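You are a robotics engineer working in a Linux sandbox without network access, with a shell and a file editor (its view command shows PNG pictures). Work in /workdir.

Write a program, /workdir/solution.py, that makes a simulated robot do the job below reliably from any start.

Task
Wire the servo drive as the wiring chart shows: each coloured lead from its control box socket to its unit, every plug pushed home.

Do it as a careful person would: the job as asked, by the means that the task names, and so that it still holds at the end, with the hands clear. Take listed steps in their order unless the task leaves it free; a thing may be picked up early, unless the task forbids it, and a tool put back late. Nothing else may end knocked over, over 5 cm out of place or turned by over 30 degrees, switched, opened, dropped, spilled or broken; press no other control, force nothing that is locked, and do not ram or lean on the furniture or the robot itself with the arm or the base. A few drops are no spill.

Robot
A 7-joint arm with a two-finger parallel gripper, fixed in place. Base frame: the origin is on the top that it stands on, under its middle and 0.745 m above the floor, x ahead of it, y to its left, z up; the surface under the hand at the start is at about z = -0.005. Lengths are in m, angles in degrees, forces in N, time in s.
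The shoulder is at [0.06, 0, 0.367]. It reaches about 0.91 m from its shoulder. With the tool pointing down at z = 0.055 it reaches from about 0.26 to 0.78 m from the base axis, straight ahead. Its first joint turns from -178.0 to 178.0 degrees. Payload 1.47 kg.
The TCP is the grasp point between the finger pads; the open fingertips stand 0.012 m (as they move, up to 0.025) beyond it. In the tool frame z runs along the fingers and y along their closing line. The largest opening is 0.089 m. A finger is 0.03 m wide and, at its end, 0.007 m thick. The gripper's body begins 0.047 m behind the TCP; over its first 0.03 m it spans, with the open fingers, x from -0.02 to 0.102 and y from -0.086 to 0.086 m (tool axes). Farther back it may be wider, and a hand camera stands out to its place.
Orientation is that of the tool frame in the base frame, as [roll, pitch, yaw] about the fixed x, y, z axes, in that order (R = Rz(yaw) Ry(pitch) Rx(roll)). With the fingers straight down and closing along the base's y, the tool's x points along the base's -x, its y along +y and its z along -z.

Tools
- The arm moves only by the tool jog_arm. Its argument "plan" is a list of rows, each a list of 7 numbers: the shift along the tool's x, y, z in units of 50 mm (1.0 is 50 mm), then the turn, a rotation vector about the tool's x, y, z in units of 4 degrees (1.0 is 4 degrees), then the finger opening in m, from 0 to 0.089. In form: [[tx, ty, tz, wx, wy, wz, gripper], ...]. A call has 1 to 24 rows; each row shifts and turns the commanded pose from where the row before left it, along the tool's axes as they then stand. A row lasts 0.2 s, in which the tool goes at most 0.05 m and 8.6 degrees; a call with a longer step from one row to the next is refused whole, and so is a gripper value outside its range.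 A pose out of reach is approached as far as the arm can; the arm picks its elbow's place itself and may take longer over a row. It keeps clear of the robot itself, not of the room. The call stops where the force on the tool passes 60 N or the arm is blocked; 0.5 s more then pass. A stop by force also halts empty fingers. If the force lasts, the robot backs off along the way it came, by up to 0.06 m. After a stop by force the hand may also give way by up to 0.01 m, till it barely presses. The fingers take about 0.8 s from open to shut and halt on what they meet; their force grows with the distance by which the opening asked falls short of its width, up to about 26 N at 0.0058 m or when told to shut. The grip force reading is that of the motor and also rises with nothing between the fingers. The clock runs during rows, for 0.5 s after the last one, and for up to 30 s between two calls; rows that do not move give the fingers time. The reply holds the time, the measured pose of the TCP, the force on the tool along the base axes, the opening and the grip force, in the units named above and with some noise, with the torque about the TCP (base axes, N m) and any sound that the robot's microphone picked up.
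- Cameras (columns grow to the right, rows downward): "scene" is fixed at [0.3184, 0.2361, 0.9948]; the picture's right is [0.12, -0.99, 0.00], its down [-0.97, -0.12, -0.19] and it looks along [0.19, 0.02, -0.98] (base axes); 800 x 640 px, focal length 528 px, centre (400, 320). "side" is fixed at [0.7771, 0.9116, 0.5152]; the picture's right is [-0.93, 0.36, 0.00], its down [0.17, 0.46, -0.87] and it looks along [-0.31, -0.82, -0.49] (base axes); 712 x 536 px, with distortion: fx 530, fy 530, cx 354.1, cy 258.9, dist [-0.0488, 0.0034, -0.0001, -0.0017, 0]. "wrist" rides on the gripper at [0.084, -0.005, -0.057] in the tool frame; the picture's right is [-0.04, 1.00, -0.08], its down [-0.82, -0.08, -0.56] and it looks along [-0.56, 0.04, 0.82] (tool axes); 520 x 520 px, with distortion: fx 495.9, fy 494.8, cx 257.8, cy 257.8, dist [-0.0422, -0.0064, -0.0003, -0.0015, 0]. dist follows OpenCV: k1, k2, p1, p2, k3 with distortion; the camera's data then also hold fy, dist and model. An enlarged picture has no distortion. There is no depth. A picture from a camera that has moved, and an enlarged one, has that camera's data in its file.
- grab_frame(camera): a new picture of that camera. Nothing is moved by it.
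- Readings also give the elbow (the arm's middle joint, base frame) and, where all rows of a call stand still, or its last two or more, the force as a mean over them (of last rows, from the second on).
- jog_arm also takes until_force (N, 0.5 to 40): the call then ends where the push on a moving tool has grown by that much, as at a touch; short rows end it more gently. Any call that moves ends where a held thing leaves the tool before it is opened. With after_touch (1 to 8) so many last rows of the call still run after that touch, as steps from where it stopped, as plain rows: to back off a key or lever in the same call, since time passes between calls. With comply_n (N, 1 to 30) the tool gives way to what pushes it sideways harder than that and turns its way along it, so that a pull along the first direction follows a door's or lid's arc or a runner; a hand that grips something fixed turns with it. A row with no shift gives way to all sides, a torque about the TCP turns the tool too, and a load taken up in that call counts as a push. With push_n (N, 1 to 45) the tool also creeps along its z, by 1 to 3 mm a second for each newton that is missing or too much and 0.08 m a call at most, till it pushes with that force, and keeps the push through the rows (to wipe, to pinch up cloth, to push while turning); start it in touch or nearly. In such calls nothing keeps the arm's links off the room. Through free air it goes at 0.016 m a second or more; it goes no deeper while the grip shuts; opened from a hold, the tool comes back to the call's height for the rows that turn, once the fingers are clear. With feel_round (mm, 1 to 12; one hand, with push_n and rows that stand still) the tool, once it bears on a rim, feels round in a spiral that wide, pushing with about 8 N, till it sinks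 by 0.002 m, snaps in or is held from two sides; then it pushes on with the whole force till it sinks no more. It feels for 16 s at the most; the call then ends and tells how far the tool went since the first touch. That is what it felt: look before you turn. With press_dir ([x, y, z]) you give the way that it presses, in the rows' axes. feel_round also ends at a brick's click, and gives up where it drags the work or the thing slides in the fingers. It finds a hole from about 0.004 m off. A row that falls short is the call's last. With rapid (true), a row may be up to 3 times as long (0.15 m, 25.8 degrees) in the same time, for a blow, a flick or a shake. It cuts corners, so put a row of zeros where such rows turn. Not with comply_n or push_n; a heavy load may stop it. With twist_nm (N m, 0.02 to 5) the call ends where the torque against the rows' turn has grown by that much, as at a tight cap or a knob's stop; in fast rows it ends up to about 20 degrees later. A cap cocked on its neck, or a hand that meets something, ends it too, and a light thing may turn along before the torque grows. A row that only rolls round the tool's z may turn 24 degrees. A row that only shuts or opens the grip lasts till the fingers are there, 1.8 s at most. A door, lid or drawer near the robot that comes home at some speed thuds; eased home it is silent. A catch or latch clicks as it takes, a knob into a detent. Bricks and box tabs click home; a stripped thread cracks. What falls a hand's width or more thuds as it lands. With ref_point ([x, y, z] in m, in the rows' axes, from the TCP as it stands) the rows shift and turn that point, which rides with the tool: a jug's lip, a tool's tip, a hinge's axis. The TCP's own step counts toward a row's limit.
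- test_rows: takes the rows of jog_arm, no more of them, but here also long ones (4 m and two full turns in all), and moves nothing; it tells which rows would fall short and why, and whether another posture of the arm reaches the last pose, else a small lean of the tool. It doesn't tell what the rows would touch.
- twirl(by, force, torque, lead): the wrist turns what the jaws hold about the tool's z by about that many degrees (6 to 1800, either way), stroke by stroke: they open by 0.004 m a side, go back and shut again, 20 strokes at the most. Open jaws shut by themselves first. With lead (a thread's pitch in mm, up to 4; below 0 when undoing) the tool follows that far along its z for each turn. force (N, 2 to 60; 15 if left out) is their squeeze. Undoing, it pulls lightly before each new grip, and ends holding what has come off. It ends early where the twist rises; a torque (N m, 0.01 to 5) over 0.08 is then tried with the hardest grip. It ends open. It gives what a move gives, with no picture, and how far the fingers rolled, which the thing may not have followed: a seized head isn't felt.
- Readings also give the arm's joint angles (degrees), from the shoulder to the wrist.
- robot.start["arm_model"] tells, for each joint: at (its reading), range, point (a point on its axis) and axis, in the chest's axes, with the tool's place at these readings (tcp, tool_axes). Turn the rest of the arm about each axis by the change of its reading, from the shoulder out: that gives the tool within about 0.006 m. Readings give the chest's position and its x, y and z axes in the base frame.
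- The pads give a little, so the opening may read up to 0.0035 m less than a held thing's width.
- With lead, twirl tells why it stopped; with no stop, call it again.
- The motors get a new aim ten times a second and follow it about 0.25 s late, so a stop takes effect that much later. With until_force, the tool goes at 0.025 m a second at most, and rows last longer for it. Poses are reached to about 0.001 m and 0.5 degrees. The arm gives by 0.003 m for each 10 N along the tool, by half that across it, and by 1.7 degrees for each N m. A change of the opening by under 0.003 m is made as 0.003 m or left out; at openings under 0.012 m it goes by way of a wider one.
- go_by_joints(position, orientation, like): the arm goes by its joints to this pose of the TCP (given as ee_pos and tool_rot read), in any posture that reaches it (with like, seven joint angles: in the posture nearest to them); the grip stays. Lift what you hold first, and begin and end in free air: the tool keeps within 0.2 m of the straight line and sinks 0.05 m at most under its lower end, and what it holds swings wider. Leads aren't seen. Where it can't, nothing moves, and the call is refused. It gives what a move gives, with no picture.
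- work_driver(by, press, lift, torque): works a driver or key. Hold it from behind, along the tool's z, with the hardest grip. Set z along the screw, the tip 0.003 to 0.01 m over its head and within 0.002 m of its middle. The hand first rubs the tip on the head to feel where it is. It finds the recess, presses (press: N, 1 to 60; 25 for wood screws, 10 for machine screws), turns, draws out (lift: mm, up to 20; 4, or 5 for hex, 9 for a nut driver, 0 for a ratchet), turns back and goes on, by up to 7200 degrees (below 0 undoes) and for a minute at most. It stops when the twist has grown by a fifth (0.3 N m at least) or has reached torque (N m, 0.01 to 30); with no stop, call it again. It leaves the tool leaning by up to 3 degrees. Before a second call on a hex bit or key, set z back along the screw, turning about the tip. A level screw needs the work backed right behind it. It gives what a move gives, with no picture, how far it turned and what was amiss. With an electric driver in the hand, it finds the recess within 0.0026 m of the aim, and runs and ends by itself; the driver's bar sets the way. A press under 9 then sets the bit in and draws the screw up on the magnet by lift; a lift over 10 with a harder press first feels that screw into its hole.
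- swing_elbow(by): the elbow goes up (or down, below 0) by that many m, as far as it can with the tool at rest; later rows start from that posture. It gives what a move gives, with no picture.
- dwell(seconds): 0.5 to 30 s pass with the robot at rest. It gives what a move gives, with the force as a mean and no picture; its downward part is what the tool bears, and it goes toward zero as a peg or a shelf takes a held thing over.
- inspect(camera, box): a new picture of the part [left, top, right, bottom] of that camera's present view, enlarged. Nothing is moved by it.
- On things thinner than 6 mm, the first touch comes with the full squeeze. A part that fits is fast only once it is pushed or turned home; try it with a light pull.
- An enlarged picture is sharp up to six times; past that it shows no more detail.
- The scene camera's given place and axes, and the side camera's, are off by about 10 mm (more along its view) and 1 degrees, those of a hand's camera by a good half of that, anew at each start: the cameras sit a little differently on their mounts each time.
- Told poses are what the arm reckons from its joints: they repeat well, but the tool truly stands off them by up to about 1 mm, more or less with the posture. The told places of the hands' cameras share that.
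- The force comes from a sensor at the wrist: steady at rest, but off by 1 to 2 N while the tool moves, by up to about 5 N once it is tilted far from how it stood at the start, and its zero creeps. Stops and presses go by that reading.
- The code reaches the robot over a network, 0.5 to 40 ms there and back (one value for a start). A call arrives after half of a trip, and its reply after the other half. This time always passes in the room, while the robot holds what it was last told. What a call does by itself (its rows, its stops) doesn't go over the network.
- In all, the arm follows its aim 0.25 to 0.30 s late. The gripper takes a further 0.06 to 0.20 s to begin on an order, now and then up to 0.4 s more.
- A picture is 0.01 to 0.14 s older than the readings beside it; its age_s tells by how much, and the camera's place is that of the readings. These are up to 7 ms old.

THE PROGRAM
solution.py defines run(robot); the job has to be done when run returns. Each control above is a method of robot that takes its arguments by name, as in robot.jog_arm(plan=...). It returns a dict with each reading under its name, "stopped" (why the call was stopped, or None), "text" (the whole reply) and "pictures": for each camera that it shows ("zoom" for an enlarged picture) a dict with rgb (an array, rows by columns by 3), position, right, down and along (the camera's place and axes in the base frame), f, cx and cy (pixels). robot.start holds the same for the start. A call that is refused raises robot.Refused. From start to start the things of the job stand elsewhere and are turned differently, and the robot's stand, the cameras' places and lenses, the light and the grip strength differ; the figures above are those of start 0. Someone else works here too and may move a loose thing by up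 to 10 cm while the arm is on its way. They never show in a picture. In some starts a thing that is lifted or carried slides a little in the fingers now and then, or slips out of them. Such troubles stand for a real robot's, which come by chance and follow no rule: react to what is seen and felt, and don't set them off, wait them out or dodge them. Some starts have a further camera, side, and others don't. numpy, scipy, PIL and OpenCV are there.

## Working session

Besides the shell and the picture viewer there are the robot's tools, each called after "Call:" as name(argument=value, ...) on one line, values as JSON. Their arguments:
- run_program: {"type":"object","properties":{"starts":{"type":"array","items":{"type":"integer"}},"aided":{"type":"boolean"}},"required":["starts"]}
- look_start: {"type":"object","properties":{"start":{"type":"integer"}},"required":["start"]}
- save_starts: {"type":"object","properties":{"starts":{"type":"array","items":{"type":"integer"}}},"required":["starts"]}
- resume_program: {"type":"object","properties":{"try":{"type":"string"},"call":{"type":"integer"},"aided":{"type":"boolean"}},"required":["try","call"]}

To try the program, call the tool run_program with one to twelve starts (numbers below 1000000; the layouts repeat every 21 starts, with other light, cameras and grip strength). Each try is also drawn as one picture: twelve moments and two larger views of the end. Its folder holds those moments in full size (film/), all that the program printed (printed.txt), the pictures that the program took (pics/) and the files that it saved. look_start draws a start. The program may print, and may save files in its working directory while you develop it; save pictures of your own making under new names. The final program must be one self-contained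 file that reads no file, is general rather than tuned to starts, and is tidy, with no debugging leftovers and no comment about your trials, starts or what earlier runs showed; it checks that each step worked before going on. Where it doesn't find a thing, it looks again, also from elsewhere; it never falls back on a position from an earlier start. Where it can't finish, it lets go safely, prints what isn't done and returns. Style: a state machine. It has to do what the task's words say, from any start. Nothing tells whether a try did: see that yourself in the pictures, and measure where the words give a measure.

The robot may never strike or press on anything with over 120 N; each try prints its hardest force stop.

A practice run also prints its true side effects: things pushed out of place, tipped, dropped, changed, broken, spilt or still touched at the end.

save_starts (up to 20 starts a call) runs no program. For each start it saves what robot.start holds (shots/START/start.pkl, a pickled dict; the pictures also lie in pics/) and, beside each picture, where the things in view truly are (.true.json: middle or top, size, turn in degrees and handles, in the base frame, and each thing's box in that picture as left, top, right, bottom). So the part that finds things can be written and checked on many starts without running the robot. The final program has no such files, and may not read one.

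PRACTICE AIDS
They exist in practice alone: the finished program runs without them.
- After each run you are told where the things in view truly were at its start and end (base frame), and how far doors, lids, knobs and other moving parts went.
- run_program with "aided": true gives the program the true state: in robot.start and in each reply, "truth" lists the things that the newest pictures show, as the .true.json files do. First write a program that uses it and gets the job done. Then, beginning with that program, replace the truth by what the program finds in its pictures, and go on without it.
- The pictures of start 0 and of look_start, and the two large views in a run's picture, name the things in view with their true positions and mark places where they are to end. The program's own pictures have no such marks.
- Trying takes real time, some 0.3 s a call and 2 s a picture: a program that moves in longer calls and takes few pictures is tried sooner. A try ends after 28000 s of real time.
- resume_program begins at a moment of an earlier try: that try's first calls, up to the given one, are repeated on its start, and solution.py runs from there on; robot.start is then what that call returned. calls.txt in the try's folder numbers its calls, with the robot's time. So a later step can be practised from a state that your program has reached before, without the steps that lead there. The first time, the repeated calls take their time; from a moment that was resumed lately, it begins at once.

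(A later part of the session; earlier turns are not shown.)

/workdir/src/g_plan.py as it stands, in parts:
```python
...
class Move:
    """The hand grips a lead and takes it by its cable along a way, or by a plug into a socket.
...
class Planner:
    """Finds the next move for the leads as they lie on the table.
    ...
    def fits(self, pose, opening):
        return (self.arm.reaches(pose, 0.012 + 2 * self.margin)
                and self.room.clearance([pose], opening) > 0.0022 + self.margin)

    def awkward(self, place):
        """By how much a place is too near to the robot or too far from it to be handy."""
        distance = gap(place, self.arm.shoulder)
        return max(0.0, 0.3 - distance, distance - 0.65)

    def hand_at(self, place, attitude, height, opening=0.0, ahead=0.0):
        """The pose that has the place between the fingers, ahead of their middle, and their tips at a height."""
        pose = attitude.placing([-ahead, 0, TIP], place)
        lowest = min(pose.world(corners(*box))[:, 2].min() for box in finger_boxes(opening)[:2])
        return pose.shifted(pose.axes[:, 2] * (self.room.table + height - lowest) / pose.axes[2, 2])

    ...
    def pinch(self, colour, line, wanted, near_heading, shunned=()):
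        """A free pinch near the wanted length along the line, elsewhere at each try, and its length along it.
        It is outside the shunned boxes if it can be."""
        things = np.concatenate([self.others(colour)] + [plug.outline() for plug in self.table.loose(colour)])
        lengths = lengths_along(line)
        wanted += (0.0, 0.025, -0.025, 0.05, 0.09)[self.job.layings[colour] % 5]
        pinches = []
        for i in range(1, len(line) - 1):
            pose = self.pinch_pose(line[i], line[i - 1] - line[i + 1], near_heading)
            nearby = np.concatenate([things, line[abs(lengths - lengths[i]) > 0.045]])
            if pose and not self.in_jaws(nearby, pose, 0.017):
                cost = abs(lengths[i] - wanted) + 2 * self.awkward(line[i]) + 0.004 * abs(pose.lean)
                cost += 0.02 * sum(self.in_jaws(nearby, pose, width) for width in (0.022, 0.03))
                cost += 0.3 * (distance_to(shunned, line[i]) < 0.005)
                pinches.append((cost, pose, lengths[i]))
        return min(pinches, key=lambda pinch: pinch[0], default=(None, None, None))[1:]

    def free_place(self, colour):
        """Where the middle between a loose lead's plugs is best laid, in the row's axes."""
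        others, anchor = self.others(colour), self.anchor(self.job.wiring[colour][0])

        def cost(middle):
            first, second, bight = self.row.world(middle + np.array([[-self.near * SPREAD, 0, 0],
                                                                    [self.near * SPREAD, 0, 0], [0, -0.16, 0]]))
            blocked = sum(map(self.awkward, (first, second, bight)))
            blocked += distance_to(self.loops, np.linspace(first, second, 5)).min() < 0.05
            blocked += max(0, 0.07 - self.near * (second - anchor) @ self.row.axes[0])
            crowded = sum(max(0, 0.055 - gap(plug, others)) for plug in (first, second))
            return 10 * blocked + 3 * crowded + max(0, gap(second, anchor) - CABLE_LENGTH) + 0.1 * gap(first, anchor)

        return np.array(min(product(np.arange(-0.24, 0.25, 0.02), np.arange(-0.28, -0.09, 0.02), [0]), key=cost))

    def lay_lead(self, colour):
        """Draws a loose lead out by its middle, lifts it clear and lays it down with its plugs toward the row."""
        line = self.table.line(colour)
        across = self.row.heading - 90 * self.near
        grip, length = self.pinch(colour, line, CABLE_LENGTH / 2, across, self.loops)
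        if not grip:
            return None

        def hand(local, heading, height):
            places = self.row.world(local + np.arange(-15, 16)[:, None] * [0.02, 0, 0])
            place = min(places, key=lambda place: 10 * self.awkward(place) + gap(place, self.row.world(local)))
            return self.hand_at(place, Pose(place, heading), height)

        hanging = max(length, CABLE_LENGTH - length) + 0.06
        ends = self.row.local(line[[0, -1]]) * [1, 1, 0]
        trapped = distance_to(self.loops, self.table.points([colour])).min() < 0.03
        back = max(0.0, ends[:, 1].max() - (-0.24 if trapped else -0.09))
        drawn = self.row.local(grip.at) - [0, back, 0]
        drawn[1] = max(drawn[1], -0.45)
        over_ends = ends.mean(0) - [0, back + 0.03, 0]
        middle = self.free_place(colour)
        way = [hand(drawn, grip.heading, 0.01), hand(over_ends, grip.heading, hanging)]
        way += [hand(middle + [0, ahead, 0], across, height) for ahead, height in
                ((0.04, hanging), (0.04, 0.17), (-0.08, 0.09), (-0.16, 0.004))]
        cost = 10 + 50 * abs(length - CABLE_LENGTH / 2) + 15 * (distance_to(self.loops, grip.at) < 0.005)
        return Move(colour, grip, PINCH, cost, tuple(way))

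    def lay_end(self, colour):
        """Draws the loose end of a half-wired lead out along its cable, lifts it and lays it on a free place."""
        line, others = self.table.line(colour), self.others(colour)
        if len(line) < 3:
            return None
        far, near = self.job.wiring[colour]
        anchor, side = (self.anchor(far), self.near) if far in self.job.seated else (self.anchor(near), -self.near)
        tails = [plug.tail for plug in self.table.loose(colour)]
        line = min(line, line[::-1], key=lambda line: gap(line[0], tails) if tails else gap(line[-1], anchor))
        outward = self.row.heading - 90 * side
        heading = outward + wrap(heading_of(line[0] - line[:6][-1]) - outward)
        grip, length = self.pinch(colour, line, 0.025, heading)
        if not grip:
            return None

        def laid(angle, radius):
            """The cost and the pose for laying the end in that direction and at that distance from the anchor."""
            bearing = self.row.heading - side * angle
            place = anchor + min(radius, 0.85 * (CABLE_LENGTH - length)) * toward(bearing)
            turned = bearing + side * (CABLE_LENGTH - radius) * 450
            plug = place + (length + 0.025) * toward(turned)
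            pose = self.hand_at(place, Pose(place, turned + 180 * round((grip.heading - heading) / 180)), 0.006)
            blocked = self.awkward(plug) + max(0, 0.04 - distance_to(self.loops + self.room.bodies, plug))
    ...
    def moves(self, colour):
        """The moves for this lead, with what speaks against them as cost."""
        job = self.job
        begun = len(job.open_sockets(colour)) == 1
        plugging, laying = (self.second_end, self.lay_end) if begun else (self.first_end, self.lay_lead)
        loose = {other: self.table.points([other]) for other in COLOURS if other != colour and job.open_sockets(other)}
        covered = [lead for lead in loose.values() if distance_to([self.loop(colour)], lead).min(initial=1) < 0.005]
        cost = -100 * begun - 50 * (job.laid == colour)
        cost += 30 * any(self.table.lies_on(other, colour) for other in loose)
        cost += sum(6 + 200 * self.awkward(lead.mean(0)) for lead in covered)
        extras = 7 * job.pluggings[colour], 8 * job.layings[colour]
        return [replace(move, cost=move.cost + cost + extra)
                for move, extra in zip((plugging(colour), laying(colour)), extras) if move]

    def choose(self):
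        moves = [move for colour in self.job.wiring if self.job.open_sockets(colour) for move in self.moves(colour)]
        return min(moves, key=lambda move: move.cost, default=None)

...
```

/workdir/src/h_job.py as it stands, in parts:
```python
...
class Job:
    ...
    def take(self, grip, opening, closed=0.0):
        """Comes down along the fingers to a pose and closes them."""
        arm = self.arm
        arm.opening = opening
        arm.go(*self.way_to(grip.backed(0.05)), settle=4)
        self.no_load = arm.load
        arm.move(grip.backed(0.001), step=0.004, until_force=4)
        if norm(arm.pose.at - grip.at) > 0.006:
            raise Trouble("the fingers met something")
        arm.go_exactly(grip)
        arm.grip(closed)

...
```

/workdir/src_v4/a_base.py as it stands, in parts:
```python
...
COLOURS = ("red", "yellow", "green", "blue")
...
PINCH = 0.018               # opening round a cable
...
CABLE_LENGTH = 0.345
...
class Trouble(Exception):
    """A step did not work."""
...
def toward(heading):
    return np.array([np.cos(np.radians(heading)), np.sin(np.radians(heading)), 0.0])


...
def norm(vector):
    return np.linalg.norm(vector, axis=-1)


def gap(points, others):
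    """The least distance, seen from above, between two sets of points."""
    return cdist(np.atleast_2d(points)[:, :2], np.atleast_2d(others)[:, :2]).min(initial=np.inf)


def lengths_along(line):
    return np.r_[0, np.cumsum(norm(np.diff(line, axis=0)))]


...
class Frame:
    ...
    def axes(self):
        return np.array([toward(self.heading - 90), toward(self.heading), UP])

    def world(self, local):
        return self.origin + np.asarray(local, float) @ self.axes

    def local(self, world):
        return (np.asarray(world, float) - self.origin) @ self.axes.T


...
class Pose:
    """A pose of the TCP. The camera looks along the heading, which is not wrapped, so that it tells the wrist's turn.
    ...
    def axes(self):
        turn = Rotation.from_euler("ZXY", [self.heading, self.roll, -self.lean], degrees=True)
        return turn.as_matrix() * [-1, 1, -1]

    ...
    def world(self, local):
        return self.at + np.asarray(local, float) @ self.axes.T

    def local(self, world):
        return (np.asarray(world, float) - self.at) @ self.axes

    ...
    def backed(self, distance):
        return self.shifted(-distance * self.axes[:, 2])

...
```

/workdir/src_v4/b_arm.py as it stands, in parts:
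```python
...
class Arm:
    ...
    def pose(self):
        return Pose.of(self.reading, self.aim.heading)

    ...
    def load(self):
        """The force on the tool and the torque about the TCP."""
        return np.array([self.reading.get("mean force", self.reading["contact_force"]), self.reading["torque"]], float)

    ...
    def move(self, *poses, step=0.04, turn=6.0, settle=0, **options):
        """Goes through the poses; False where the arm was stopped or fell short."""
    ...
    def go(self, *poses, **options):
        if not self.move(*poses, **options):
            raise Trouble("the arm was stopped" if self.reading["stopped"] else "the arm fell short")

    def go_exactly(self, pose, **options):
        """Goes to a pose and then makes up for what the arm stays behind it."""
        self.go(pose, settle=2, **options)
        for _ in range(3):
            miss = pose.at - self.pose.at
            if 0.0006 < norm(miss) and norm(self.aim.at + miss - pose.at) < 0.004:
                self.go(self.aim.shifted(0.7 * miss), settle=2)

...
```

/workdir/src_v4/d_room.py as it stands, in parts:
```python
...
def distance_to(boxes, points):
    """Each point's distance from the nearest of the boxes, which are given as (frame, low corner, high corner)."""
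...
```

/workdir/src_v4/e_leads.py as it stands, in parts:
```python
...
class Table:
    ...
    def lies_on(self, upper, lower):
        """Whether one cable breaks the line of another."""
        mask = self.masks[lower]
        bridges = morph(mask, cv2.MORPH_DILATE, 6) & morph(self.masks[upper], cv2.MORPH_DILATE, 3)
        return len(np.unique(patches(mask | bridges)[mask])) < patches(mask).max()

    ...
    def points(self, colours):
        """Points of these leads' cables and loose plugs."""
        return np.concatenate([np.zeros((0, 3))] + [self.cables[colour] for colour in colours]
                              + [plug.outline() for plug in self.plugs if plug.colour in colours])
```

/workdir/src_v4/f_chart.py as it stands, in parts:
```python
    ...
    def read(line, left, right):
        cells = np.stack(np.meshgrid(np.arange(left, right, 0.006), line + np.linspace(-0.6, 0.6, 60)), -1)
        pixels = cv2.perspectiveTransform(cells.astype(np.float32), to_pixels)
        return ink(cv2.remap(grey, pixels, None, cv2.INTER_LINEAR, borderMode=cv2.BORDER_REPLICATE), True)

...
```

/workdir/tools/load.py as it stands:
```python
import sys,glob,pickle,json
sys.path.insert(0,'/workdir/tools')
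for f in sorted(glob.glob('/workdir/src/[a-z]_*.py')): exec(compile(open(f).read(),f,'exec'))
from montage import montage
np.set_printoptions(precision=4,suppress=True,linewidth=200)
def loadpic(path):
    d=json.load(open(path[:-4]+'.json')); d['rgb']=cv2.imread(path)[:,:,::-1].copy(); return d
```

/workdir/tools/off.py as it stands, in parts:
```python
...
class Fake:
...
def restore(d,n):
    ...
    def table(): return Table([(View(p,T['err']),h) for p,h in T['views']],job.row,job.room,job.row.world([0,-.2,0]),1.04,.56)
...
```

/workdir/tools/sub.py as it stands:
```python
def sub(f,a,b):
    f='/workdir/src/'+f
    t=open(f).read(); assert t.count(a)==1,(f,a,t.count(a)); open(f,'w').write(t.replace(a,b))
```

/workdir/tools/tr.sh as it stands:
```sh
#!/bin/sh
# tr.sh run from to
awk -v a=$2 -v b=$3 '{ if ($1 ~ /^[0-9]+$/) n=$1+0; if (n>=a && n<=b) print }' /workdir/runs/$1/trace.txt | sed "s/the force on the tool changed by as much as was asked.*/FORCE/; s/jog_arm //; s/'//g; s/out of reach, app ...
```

View /tmp/m.png

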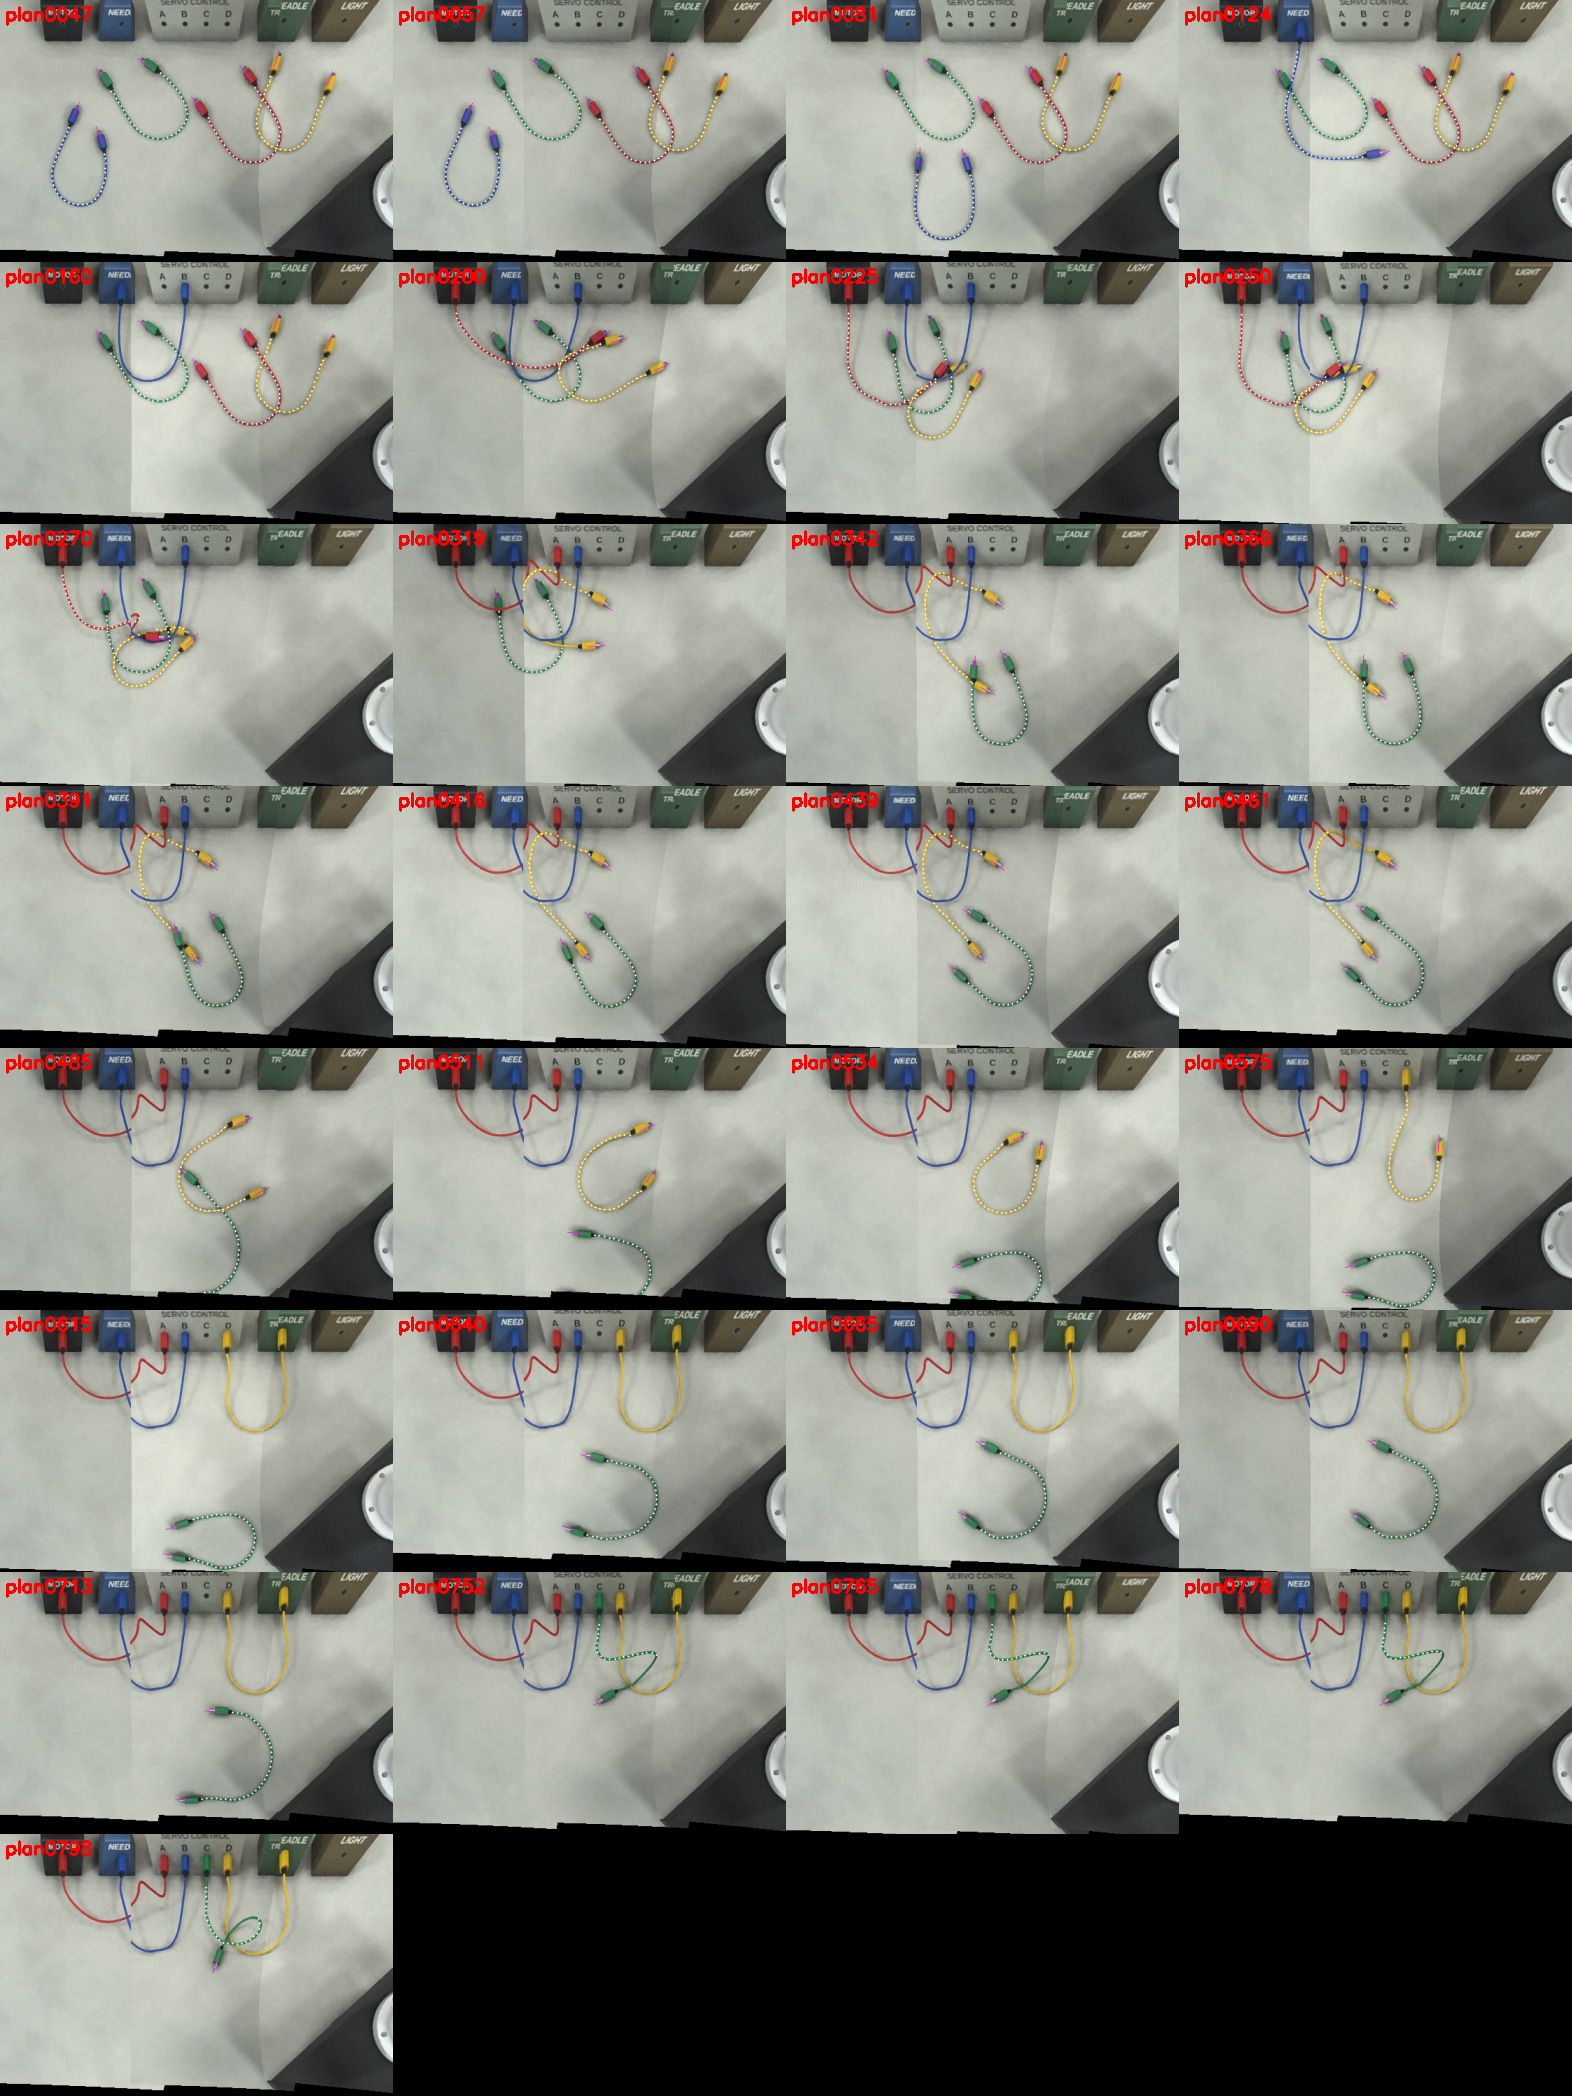

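```bash
cd /workdir && tools/tr.sh 025_start109 640 690 215 | grep -v grab_frame | cut -c1-215 | head -60
```

```text
MOVES [(green, None, np.float64(22.0))]
STATE approach green None
  641 {plan: 17} 1537.9 [0.2169, 0.2507, 0.0933] [-179.9, -0.4, 51.9] F [1.3, 0.6, 0.9] g 0.06 q [26, 4, 30, 164, -8, 12, 12] []
STATE pick green None
  643 {plan: 5} 1540.2 [0.2158, 0.2518, 0.0677] [-179.8, -0.2, 52.4] F [1.6, 0.8, 0.8] g 0.0177 q [32, 11, 19, 162, -27, 8, 25] []
  644 {plan: 13, until_force: 4} 1543.5 [0.2158, 0.2521, 0.0191] [-179.8, -0.2, 52.4] F [1.3, 0.7, 0.6] g 0.0177 q [54, 25, -5, 158, -40, -4, 36] []
  645 {plan: 3} 1544.7 [0.2157, 0.2523, 0.018] [-179.8, -0.2, 52.4] F [1.3, 0.8, 1.1] g 0.0177 q [54, 25, -5, 158, -40, -4, 36] []
  646 {plan: 3} 1545.8 [0.2157, 0.2522, 0.018] [-179.8, -0.2, 52.4] F [1.3, 0.6, 1.1] g 0.0177 q [54, 25, -5, 158, -40, -4, 36] []
  647 {plan: 3} 1547.0 [0.2157, 0.2532, 0.017] [-179.8, -0.2, 52.4] F [1.4, 1.0, 1.2] g 0.0177 q [54, 26, -5, 157, -39, -4, 37] []
  648 {plan: 3} 1548.2 [0.2158, 0.2522, 0.017] [-179.8, -0.2, 52.4] F [1.3, 0.7, 1.3] g 0.0177 q [54, 25, -5, 158, -40, -4, 36] []
  649 {plan: 3} 1549.7 [0.2158, 0.2522, 0.0169] [-179.8, -0.2, 52.4] F [1.3, 0.7, 0.8] g 0.0027 q [54, 26, -5, 158, -40, -4, 36] []
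STATE lay_out green None
  650 {plan: 1, until_force: 5.0} 1550.5 [0.216, 0.2518, 0.0236] [-179.8, -0.2, 52.4] F [1.4, 0.7, 0.6] g 0.0027 q [52, 24, -3, 158, -39, -2, 36] []
  651 {plan: 2, until_force: 5.0} 1551.9 [0.2306, 0.2665, 0.0283] [-179.8, -0.1, 51.9] F [1.3, 0.6, 0.7] g 0.0027 q [46, 24, 3, 155, -37, 2, 34] []
  652 {plan: 18, until_force: 5.0} 1566.3 [0.2787, 0.2321, 0.3707] [-180.0, -0.1, 51.9] F [1.3, 0.9, 0.3] g 0.0027 q [20, -34, 21, 138, 12, 74, -17] []
  653 {plan: 8, until_force: 5.0} 1572.6 [0.3686, 0.1196, 0.3704] [-179.7, -0.2, 47.3] F [1.2, 1.0, 0.4] g 0.0027 q [12, -29, 8, 137, 4, 72, -30] []
  654 {plan: 10, until_force: 5.0} 1580.5 [0.3685, 0.1202, 0.1876] [-179.7, -0.1, 47.4] F [1.2, 0.8, 0.6] g 0.0027 q [12, -12, 10, 156, 4, 36, -29] []
  655 {plan: 8, until_force: 5.0} 1586.8 [0.2792, 0.2027, 0.1082] [-179.6, -0.2, 47.4] F [1.3, 0.8, 0.7] g 0.0027 q [20, -1, 23, 164, 2, 17, -7] []
  656 {plan: 6, until_force: 5.0} 1592.1 [0.2215, 0.2564, 0.022] [-179.9, 0.0, 47.5] F [1.5, 0.9, 0.9] g 0.0027 q [53, 24, -2, 158, -30, -2, 34] []
  657 {plan: 3} 1593.6 [0.2215, 0.2564, 0.022] [-179.9, 0.0, 47.5] F [1.4, 0.9, 1.1] g 0.0237 q [53, 24, -2, 158, -30, -2, 34] []
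  658 {plan: 3, until_force: 5.0} 1596.6 [0.221, 0.2558, 0.0826] [-179.9, 0.0, 47.5] F [1.5, 0.7, 0.9] g 0.0237 q [32, 8, 22, 162, -14, 11, 21] []
STATE survey green None
  659 {plan: 15} 1600.2 [0.4179, 0.129, 0.2916] [179.8, -0.4, 137.4] F [1.3, 0.7, 0.8] g 0.0888 q [18, -15, 2, 138, 1, 56, -118] []
  660 {plan: 11} 1602.9 [0.4919, 0.4279, 0.3913] [-180.0, -10.3, 137.4] F [1.4, 0.9, 0.3] g 0.0888 q [32, 29, 14, 68, 4, 84, -94] []
  662 {plan: 11} 1605.7 [0.2684, 0.1853, 0.3243] [-144.4, -8.2, 131.5] F [2.0, 1.2, 1.4] g 0.0888 q [25, -6, 12, 124, 5, 98, -98] []
  664 {plan: 8} 1607.9 [0.3026, 0.2219, 0.3915] [179.8, -10.1, 137.2] F [1.5, 0.8, 0.3] g 0.0888 q [25, -29, 8, 133, 14, 78, -108] []
MOVES [(green, None, np.float64(29.9))]
STATE approach green None
  666 {plan: 17} 1615.1 [0.2198, 0.2518, 0.0935] [179.8, -0.1, 49.1] F [1.4, 0.8, 0.9] g 0.06 q [4, 6, 49, 163, -19, 14, 22] []
STATE pick green None
  668 {plan: 5} 1616.8 [0.2188, 0.2526, 0.069] [179.9, -0.2, 47.5] F [1.3, 0.8, 0.8] g 0.0177 q [17, 14, 31, 160, -42, 11, 41] []
  669 {plan: 13, until_force: 4} 1620.0 [0.2195, 0.252, 0.0195] [179.9, -0.1, 47.5] F [1.6, 0.7, 0.8] g 0.0177 q [38, 26, 6, 153, -69, 3, 64] []
  670 {plan: 3} 1621.1 [0.2191, 0.2521, 0.0185] [179.9, -0.1, 47.5] F [1.3, 1.1, 0.7] g 0.0177 q [38, 26, 6, 152, -69, 3, 65] []
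  671 {plan: 3} 1622.3 [0.219, 0.253, 0.0175] [179.9, -0.1, 47.5] F [1.3, 0.9, 0.8] g 0.0177 q [38, 27, 5, 152, -70, 3, 65] []
  672 {plan: 3} 1623.4 [0.2196, 0.2545, 0.0174] [179.9, -0.1, 47.5] F [1.6, 0.8, 1.2] g 0.0177 q [38, 27, 6, 152, -69, 3, 65] []
  673 {plan: 3} 1624.6 [0.2192, 0.2531, 0.0173] [179.9, -0.1, 47.5] F [1.6, 1.0, 0.8] g 0.0177 q [38, 27, 5, 152, -70, 3, 65] []
  674 {plan: 3} 1626.2 [0.2191, 0.2531, 0.0173] [179.9, -0.1, 47.5] F [1.6, 0.9, 0.7] g 0.0027 q [38, 27, 5, 152, -70, 3, 65] []
STATE lay_out green None
  675 {plan: 1, until_force: 5.0} 1627.0 [0.2201, 0.2533, 0.0232] [179.9, -0.1, 47.5] F [1.5, 0.8, 0.5] g 0.0027 q [36, 25, 8, 153, -66, 4, 62] []
  676 {plan: 1, until_force: 5.0} 1627.7 [0.2198, 0.252, 0.0277] [179.9, -0.1, 49.0] F [1.2, 0.9, 0.4] g 0.0027 q [34, 24, 10, 154, -65, 4, 59] []
  677 {plan: 18, until_force: 5.0} 1642.1 [0.2888, 0.2226, 0.3675] [-180.0, 0.2, 48.9] F [1.4, 1.0, 0.6] g 0.0027 q [5, -37, 31, 138, 19, 76, -23] []
  678 {plan: 7, until_force: 5.0} 1648.0 [0.3698, 0.1196, 0.3679] [-179.9, 0.3, 47.5] F [1.5, 0.8, 0.6] g 0.0027 q [-4, -30, 21, 136, 11, 73, -37] []
  679 {plan: 10, until_force: 5.0} 1655.7 [0.3689, 0.1205, 0.1878] [179.9, -0.1, 47.5] F [1.5, 0.5, 0.7] g 0.0027 q [-4, -13, 26, 156, 10, 37, -33] []
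  680 {plan: 8, until_force: 5.0} 1662.0 [0.2802, 0.2015, 0.1081] [180.0, -0.1, 47.5] F [1.6, 0.8, 0.9] g 0.0027 q [3, -1, 40, 164, 2, 16, -6] []
  681 {plan: 6, until_force: 5.0} 1667.3 [0.2225, 0.2557, 0.0217] [-179.9, -0.1, 47.5] F [1.6, 0.8, 0.8] g 0.0027 q [42, 25, 3, 154, -57, 1, 55] []
  682 {plan: 3} 1668.8 [0.2224, 0.2558, 0.0217] [-179.9, -0.1, 47.5] F [1.5, 0.8, 0.6] g 0.024 q [42, 25, 3, 154, -57, 1, 55] []
  683 {plan: 3, until_force: 5.0} 1671.8 [0.222, 0.2558, 0.0822] [-179.9, -0.1, 47.5] F [1.6, 0.7, 0.6] g 0.024 q [15, 9, 36, 161, -27, 12, 29] []
STATE survey green None
  684 {plan: 15} 1676.2 [0.4183, 0.129, 0.2919] [180.0, 0.2, 137.2] F [1.5, 0.9, 0.7] g 0.0888 q [2, -15, 18, 138, 5, 56, -122] []
  685 {plan: 11} 1679.1 [0.4813, 0.4367, 0.423] [179.9, -10.1, 137.3] F [1.6, 0.9, 0.6] g 0.0888 q [24, 32, 29, 62, -5, 89, -88] []
  687 {plan: 11} 1681.9 [0.2488, 0.1845, 0.3704] [-149.6, -8.7, 132.1] F [2.2, 1.3, 1.3] g 0.0888 q [10, -17, 25, 125, 10, 102, -102] []
  689 {plan: 7} 1683.9 [0.2915, 0.2308, 0.4236] [179.9, -10.0, 137.4] F [1.5, 0.9, 0.7] g 0.0888 q [10, -31, 21, 128, 20, 86, -112] []
MOVES [(green, None, np.float64(39.0))]
STATE approach green None
```

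```bash
cd /workdir && python - <<'EOF'
import pickle,glob,numpy as np
for d in sorted(glob.glob('runs/025*')+glob.glob('runs/018*')+glob.glob('runs/017*')):
    try: L=pickle.load(open(d+'/log.pkl','rb'))
    except Exception as e: continue
    J=[l for l in L if l['name']=='jog_arm']
    out=[]
    for a,b in zip(J,J[1:]):
        if a['kw']['plan'][-1][6]>0.015 and b['kw']['plan'][-1][6]==0:
            out.append(f"{'c' if a['kw']['plan'][-1][6]<0.02 else 'p'}{a['reply']['contact_force'][2]:.0f}/{b['reply']['contact_force'][2]:.0f}")
    print(d[5:],' '.join(out))
EOF
```

```text
017_start12 p0/0 p0/0 c0/0 p1/1 p1/0 c0/1 c0/0 p1/1 p1/1 c1/1 p1/1 p1/1
017_start14 p0/0 c0/0 p1/3 c1/1 c1/1 p1/1 p1/1 c1/1 p1/1 p2/2 c1/1 p0/1 p1/1
017_start16 p0/1 p0/1 p0/1 p1/1 c0/1 p0/1 p1/1 c0/0 p0/0 c0/0 p0/0
017_start17 p0/-0 p-0/-0 c-0/-0 p0/0 p0/0 c0/0 p0/0 p0/0 c0/0 p-0/-0 p0/0
017_start19 p0/0 p-0/-0 p1/0 p-0/-0 c-0/-0 p0/0 p-0/-0 c-0/-0 p0/0 p-0/-0
017_start30 p0/0 p0/0 p0/0 p0/-0 c0/1 c0/-0 c-0/-0 p-0/-0 c0/-0 p0/0 c0/0 p0/0 p0/-0
017_start7 p-0/-0 p1/1 c0/0 p0/0 p-0/-0 c-0/-0 c-0/-0 c-1/-0 c-0/-0 c0/0 c-0/0 c-0/-0 p0/0 p-0/-0 p-1/-0 p-1/-1
017_start9 p0/1 p0/1 p0/3 p0/0 c0/0 c1/1 p1/1 c0/1 p1/1 c0/1 p1/1 p1/1
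018_start20 c-0/-0 c-0/0 p0/0 p-0/-0 c-0/-0 p-0/0 p-0/0 c0/0 p-1/0 p-0/-0 c-1/-1 p-0/-0 p-0/0
018_start21 p0/0 p-0/0 c0/0 p-0/0 p0/0 c0/0 c0/0 p0/0 c0/1 p0/0 c0/0 p0/0 p0/0
018_start23 p0/-0 p-0/0 c-1/-1 p-0/0 p-0/-0 c-0/-0 p-0/-0 p0/0 c0/0 p0/0 p0/0
018_start25 c0/0 p0/-0 p0/-0 p-0/0 c1/0 p0/0 c0/0 p0/0 p1/1 c4/2 p0/-0 p-0/0
018_start27 p0/0 p-0/0 c0/0 p0/0 p0/0 p0/0 p0/0 c1/1 p1/0 p0/0
018_start28 p0/-0 p0/0 c0/-0 c-0/0 p-0/-0 p-0/-0 c-0/-0 p-0/-0 p-0/-0 c-0/0 p0/0 p0/0
018_start34 p0/0 c-0/0 c0/0 p0/-0 p-0/-0 p-0/0 c-0/-0 p-0/-0 p-0/-0 c-0/-0 p-0/0 p-0/0
018_start36 p0/0 p0/0 c0/0 p0/0 p0/0 c0/0 p2/1 c0/0 p0/0 c0/0 p0/0 p0/0
018_start39 p0/0 p0/0 c0/0 p-0/0 p0/0 c9/9 p1/1 c9/9 p0/0 p0/0 c0/0 p0/0 p1/0 c1/1 p1/3 p3/1
025_start105 p-0/-0 p0/0 c0/1 p0/1 p0/1 c0/-0 c0/0 p0/0 p0/0 c1/0 p1/1 p-0/0
025_start106 c-0/-0 p-0/-0 p-0/0 p-0/-0 c-0/-0 p-0/-0 c-0/-0 p-0/-0 p0/-0 c-0/-0 c-0/-0 p-0/-0 p-0/-0
025_start107 p1/0 p1/1 c0/0 p0/1 p0/0 c1/0 p0/0 p1/1 c0/0 p1/1 p1/1
025_start108 p0/0 p0/0 p1/0 c1/0 p1/1 c0/0 p0/1 p0/0 c0/0 p0/-0 p0/0
025_start109 c1/0 p1/1 p1/1 p1/1 c1/0 p4/4 c0/0 p3/2 c1/1 c1/1 c1/1 c1/1 c1/1 c1/1 c1/1 c1/1 c1/1 p1/1 p1/1 c1/1 c1/1 c1/1 c1/1 p1/1 p12/14
025_start110 p0/0 p-0/0 p0/0 p0/0 p0/0 p0/1 c1/1 p1/1 p1/1
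025_start111 p1/3 p0/-0 c-1/-1 p-1/-1 p-1/-0 p-1/-0 p-1/-1 c-1/-2 c-1/-2 c-2/-2 p-2/-2 p-2/-2
025_start112 p0/0 p0/0 c0/0 c0/0 p-0/0 p0/0 c0/0 p1/1 p0/1 c0/0 p0/0 p1/1
025_start113 p0/-0 c0/0 p1/1 c1/1 p1/1 p1/1 c2/2 p2/2 p2/2 c2/2 p1/1 p2/2
025_start114 p0/0 p-0/0 p0/-0 p0/0 c0/0 p-0/-0 c10/1 p-1/-1 c0/-0 p-0/-0 p-0/-0
025_start115 p-1/-0 p-0/-0 c0/-0 p-0/-0 p-0/-0 c-0/-0 p0/0 p-0/0 c3/2 c3/0 p0/0 p0/0
```

```bash
cd /workdir && tools/tr.sh 025_start109 56 58 200 | grep MOVES; echo; tools/tr.sh 025_start109 159 161 200 | grep MOVES; python - <<'EOF'
import cv2
a=cv2.imread('/workdir/runs/025_start109/plan0160.png')[50:260,230:520]
b=cv2.imread('/workdir/runs/025_start109/plan0200.png')[50:260,130:420]
cv2.imwrite('/tmp/m.png',cv2.resize(cv2.hconcat([a,b]),None,fx=2.6,fy=2.6,interpolation=cv2.INTER_CUBIC))
EOF
```

```text
MOVES [(red, 4, 43.4), (red, None, np.float64(57.1))]
MOVES [(blue, None, np.float64(16.0))]
MOVES [(green, None, np.float64(40.2))]
MOVES [(yellow, 3, np.float64(40.6)), (yellow, None, np.float64(54.4))]

MOVES [(red, 4, 37.4), (red, None, np.float64(51.1))]
MOVES [(green, None, np.float64(40.3))]
MOVES [(yellow, 3, np.float64(40.9)), (yellow, None, np.float64(54.8))]
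```

View /tmp/m.png

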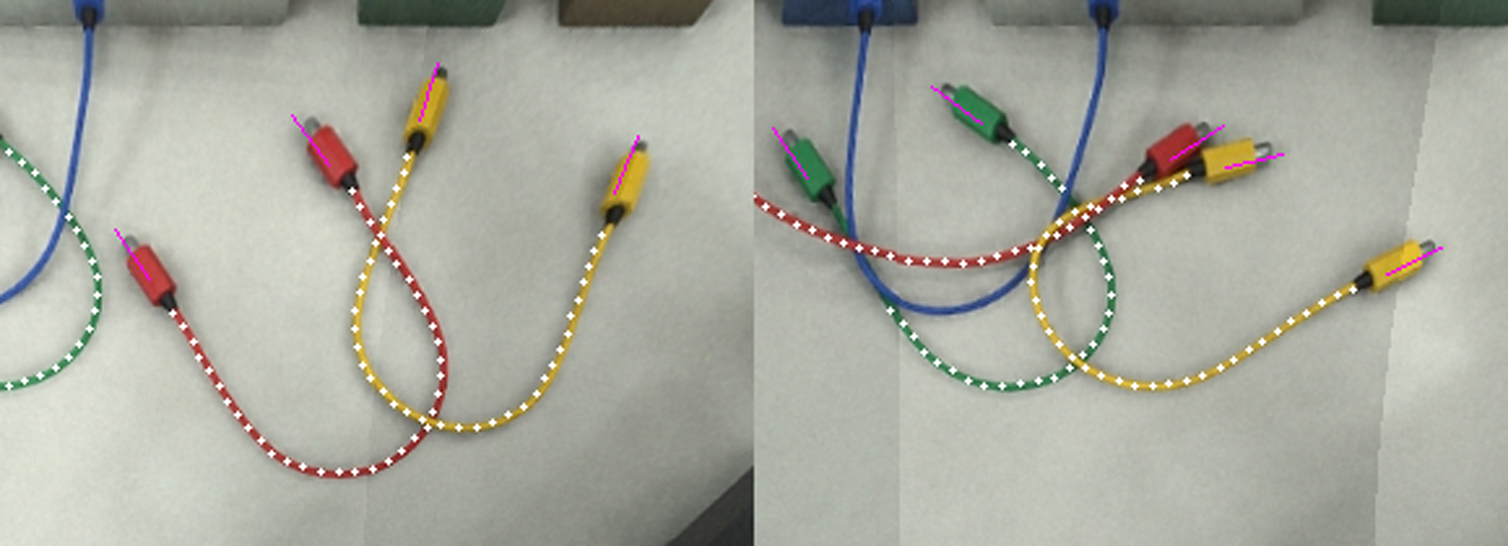

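```bash
cd /workdir && cp -r src src_v5 && cat > /tmp/e.py <<'EOF'
exec(open('/workdir/tools/sub.py').read())
sub('h_job.py','''        """Comes down along the fingers to a pose and closes them."""''','''        """Comes down along the fingers to a pose and closes them, just clear of whatever they touch there."""''')
sub('h_job.py','''        arm.move(grip.backed(0.001), step=0.004, until_force=4)
        if norm(arm.pose.at - grip.at) > 0.006:
            raise Trouble("the fingers met something")
        arm.go_exactly(grip)
''','''        if not arm.move(grip.backed(0.001), step=0.004, until_force=4):
            if norm(arm.pose.at - grip.at) > 0.006:
                raise Trouble("the fingers met something")
            grip = grip.backed(-grip.local(arm.pose.at)[2])
        arm.go_exactly(grip)
        bearing = (self.no_load[0] - arm.load[0]) @ grip.axes[:, 2]
        if bearing > 2:
            arm.go(arm.aim.backed(0.0004 * bearing), settle=2)
''')
sub('g_plan.py','''        """Where the middle between a loose lead's plugs is best laid, in the row's axes."""
        others, anchor = self.others(colour), self.anchor(self.job.wiring[colour][0])
''','''        """Where the middle between a loose lead's plugs is best laid, in the row's axes; not where it was just laid."""
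        others = self.table.points(COLOURS) if self.job.laid == colour else self.others(colour)
        anchor = self.anchor(self.job.wiring[colour][0])
''')
sub('g_plan.py','''        """A free pinch near the wanted length along the line, elsewhere at each try, and its length along it.
        It is outside the shunned boxes if it can be."""
''','''        """A free pinch near the wanted length along the line, elsewhere at each try, and its index in the line.
        It is outside the shunned boxes if it can be."""
''')
sub('g_plan.py','pinches.append((cost, pose, lengths[i]))','pinches.append((cost, pose, i))')
a=open('/workdir/src/g_plan.py').read()
i=a.index('    def lay_lead(self'); j=a.index('    def lay_end(self')
a=a[:i]+'''    def handy_pose(self, local, heading, height):
        """The upright pose over a place in the row's axes, shifted along the row where that place is awkward."""
        places = self.row.world(local + np.arange(-15, 16)[:, None] * [0.02, 0, 0])
        place = min(places, key=lambda place: 10 * self.awkward(place) + gap(place, self.row.world(local)))
        return self.hand_at(place, Pose(place, heading), height)

    def lay_lead(self, colour):
        """Draws a loose lead out by its middle, lifts it clear and lays it down with its plugs toward the row."""
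        line = self.table.line(colour)
        across = self.row.heading - 90 * self.near
        grip, i = self.pinch(colour, line, CABLE_LENGTH / 2, across, self.loops)
        if not grip:
            return None
        off_middle = (lengths_along(line)[i] - CABLE_LENGTH / 2) * np.sign((line[i + 1] - line[i]) @ toward(grip.heading))
        hanging = CABLE_LENGTH / 2 + abs(off_middle) + 0.06
        ends = self.row.local(line[[0, -1]]) * [1, 1, 0]
        trapped = distance_to(self.loops, self.table.points([colour])).min() < 0.03
        back = max(0.0, ends[:, 1].max() - (-0.24 if trapped else -0.09))
        drawn = self.row.local(grip.at) - [0, back, 0]
        drawn[1] = max(drawn[1], -0.45)
        over_ends = ends.mean(0) - [0, back + 0.03, 0]
        way = [self.handy_pose(drawn, grip.heading, 0.01), self.handy_pose(over_ends, grip.heading, hanging)]

        # A pinch off the middle belongs part of the way round the lead's bend.
        bend = self.near * 75 * np.tanh(off_middle / 0.07)
        place = self.free_place(colour) + off_middle * self.row.axes @ toward(across + 0.7 * bend)
        way += [self.handy_pose(place + [0, ahead, 0], across + bend, height) for ahead, height in
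                ((0.04, hanging), (0.04, 0.17), (-0.08, 0.09), (-0.16, 0.004))]
        cost = 10 + 50 * abs(off_middle) + 15 * (distance_to(self.loops, grip.at) < 0.005)
        return Move(colour, grip, PINCH, cost, tuple(way))

'''+a[j:]
open('/workdir/src/g_plan.py','w').write(a)
sub('g_plan.py','''        grip, length = self.pinch(colour, line, 0.025, heading)
        if not grip:
            return None
''','''        grip, i = self.pinch(colour, line, 0.025, heading)
        if not grip:
            return None
        length = lengths_along(line)[i]
''')
sub('g_plan.py','''        cost = -100 * begun - 50 * (job.laid == colour)
        cost += 30 * any(self.table.lies_on(other, colour) for other in loose)
''','''        under = any(self.table.lies_on(other, colour) for other in loose)
        cost = -100 * begun - 50 * (job.laid == colour) + 30 * under
''')
sub('g_plan.py','extras = 7 * job.pluggings[colour], 8','extras = 7 * job.pluggings[colour] + 20 * (under and not begun), 8')
EOF
python /tmp/e.py && tools/build.sh && cat tools/off.py
```

```text
exec(open('/workdir/tools/load.py').read())
class Fake:
    def __init__(s,start): s.start=start
    def note(s,*a): print(*a)
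def restore(d,n):
    K=pickle.load(open(f'/workdir/runs/{d}/kept.pkl','rb'))
    T=[k for k in K if k['tag']=='table' and k['n']<=n][-1]
    st=[k for k in K if k['tag']=='start']
    st=st[0]['start'] if st else pickle.load(open(f"/workdir/shots/{d.split('start')[1]}/start.pkl",'rb'))
    job=Job(Fake(st)); job.row=Frame(**T['row']); job.sockets=T['sockets']; job.wiring=T['wiring']; job.arm.camera_error=T['err']
    job.room=Room(job.row,[job.row.local(job.sockets[i])[0] for i in range(4,8)]); job.room.table=T['z']
    job.seated={s:None for s in T['seated']}
    for s in job.seated: job.room.plugs[s]=(job.socket_frame(s),(-PLUG_RADIUS,-BODY-BOOT,-PLUG_RADIUS),(PLUG_RADIUS,0,PLUG_RADIUS))
    def table(): return Table([(View(p,T['err']),h) for p,h in T['views']],job.row,job.room,job.row.world([0,-.2,0]),1.04,.56)
    return job,table,{k['n']:k for k in K}
def close(job,k):
    view=View(k['picture'],k['err']); P=Pose(**k['pose'])
    hand=view.covered([P.world(corners(*b)) for b in finger_boxes(k['width']-.004)[:6]])
    return view,hand,Table([(view,hand)],job.row,job.room,k['grip']['at'],.24,.24)
```

```bash
cd /workdir && cat > /tmp/t.py <<'EOF'
exec(open('/workdir/tools/off.py').read())
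for n,lay in ((160,0),(342,1),(665,2),(690,3)):
    job,table,K=restore('025_start109',n); job.layings['green']=lay; job.laid='green' if lay else None
    P=Planner(job,table(),0.0015); m=P.choose()
    print(n,m.colour,m.socket,round(m.cost,1),job.row.local(m.grip.at).round(3),round(m.grip.heading-job.row.heading))
    for p in m.way: print('   ',job.row.local(p.at).round(3),round(p.heading-job.row.heading),P.fits(p,PINCH))
EOF
python /tmp/t.py 2>&1 | grep -v MOVES; awk 'length>120{print FILENAME": "FNR": "length}' src/[a-z]_*.py
```

```text
160 green None 40.3 [-0.06  -0.205  0.027] -74
    [-0.06  -0.373  0.036] -74 True
    [-0.126 -0.287  0.259] -74 True
    [ 0.039 -0.18   0.259] -91 True
    [ 0.039 -0.18   0.196] -91 True
    [ 0.039 -0.3    0.116] -91 True
    [ 0.039 -0.38   0.03 ] -91 True
342 green None -25.7 [ 0.043 -0.381  0.027] -91
    [ 0.023 -0.381  0.036] -91 True
    [ 0.023 -0.272  0.265] -91 True
    [ 0.074 -0.099  0.265] -97 True
    [ 0.074 -0.099  0.196] -97 True
    [ 0.054 -0.219  0.116] -97 True
    [ 0.034 -0.299  0.03 ] -97 True
665 green None -16.9 [ 0.067 -0.228  0.027] -115
    [ 0.047 -0.228  0.036] -115 True
    [ 0.019 -0.329  0.401] -115 True
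    [-0.07  -0.13   0.401] -162 True
    [-0.07  -0.13   0.196] -162 True
    [-0.07  -0.25   0.116] -162 True
    [-0.07 -0.33  0.03] -162 True
690 green None -9.0 [ 0.066 -0.227  0.027] -115
    [ 0.046 -0.253  0.036] -115 True
    [ 0.015 -0.351  0.399] -115 True
    [-0.069 -0.131  0.399] -162 True
    [-0.069 -0.131  0.196] -162 True
    [-0.069 -0.251  0.116] -162 True
    [-0.069 -0.331  0.03 ] -162 True
src/g_plan.py: 181: 122
```

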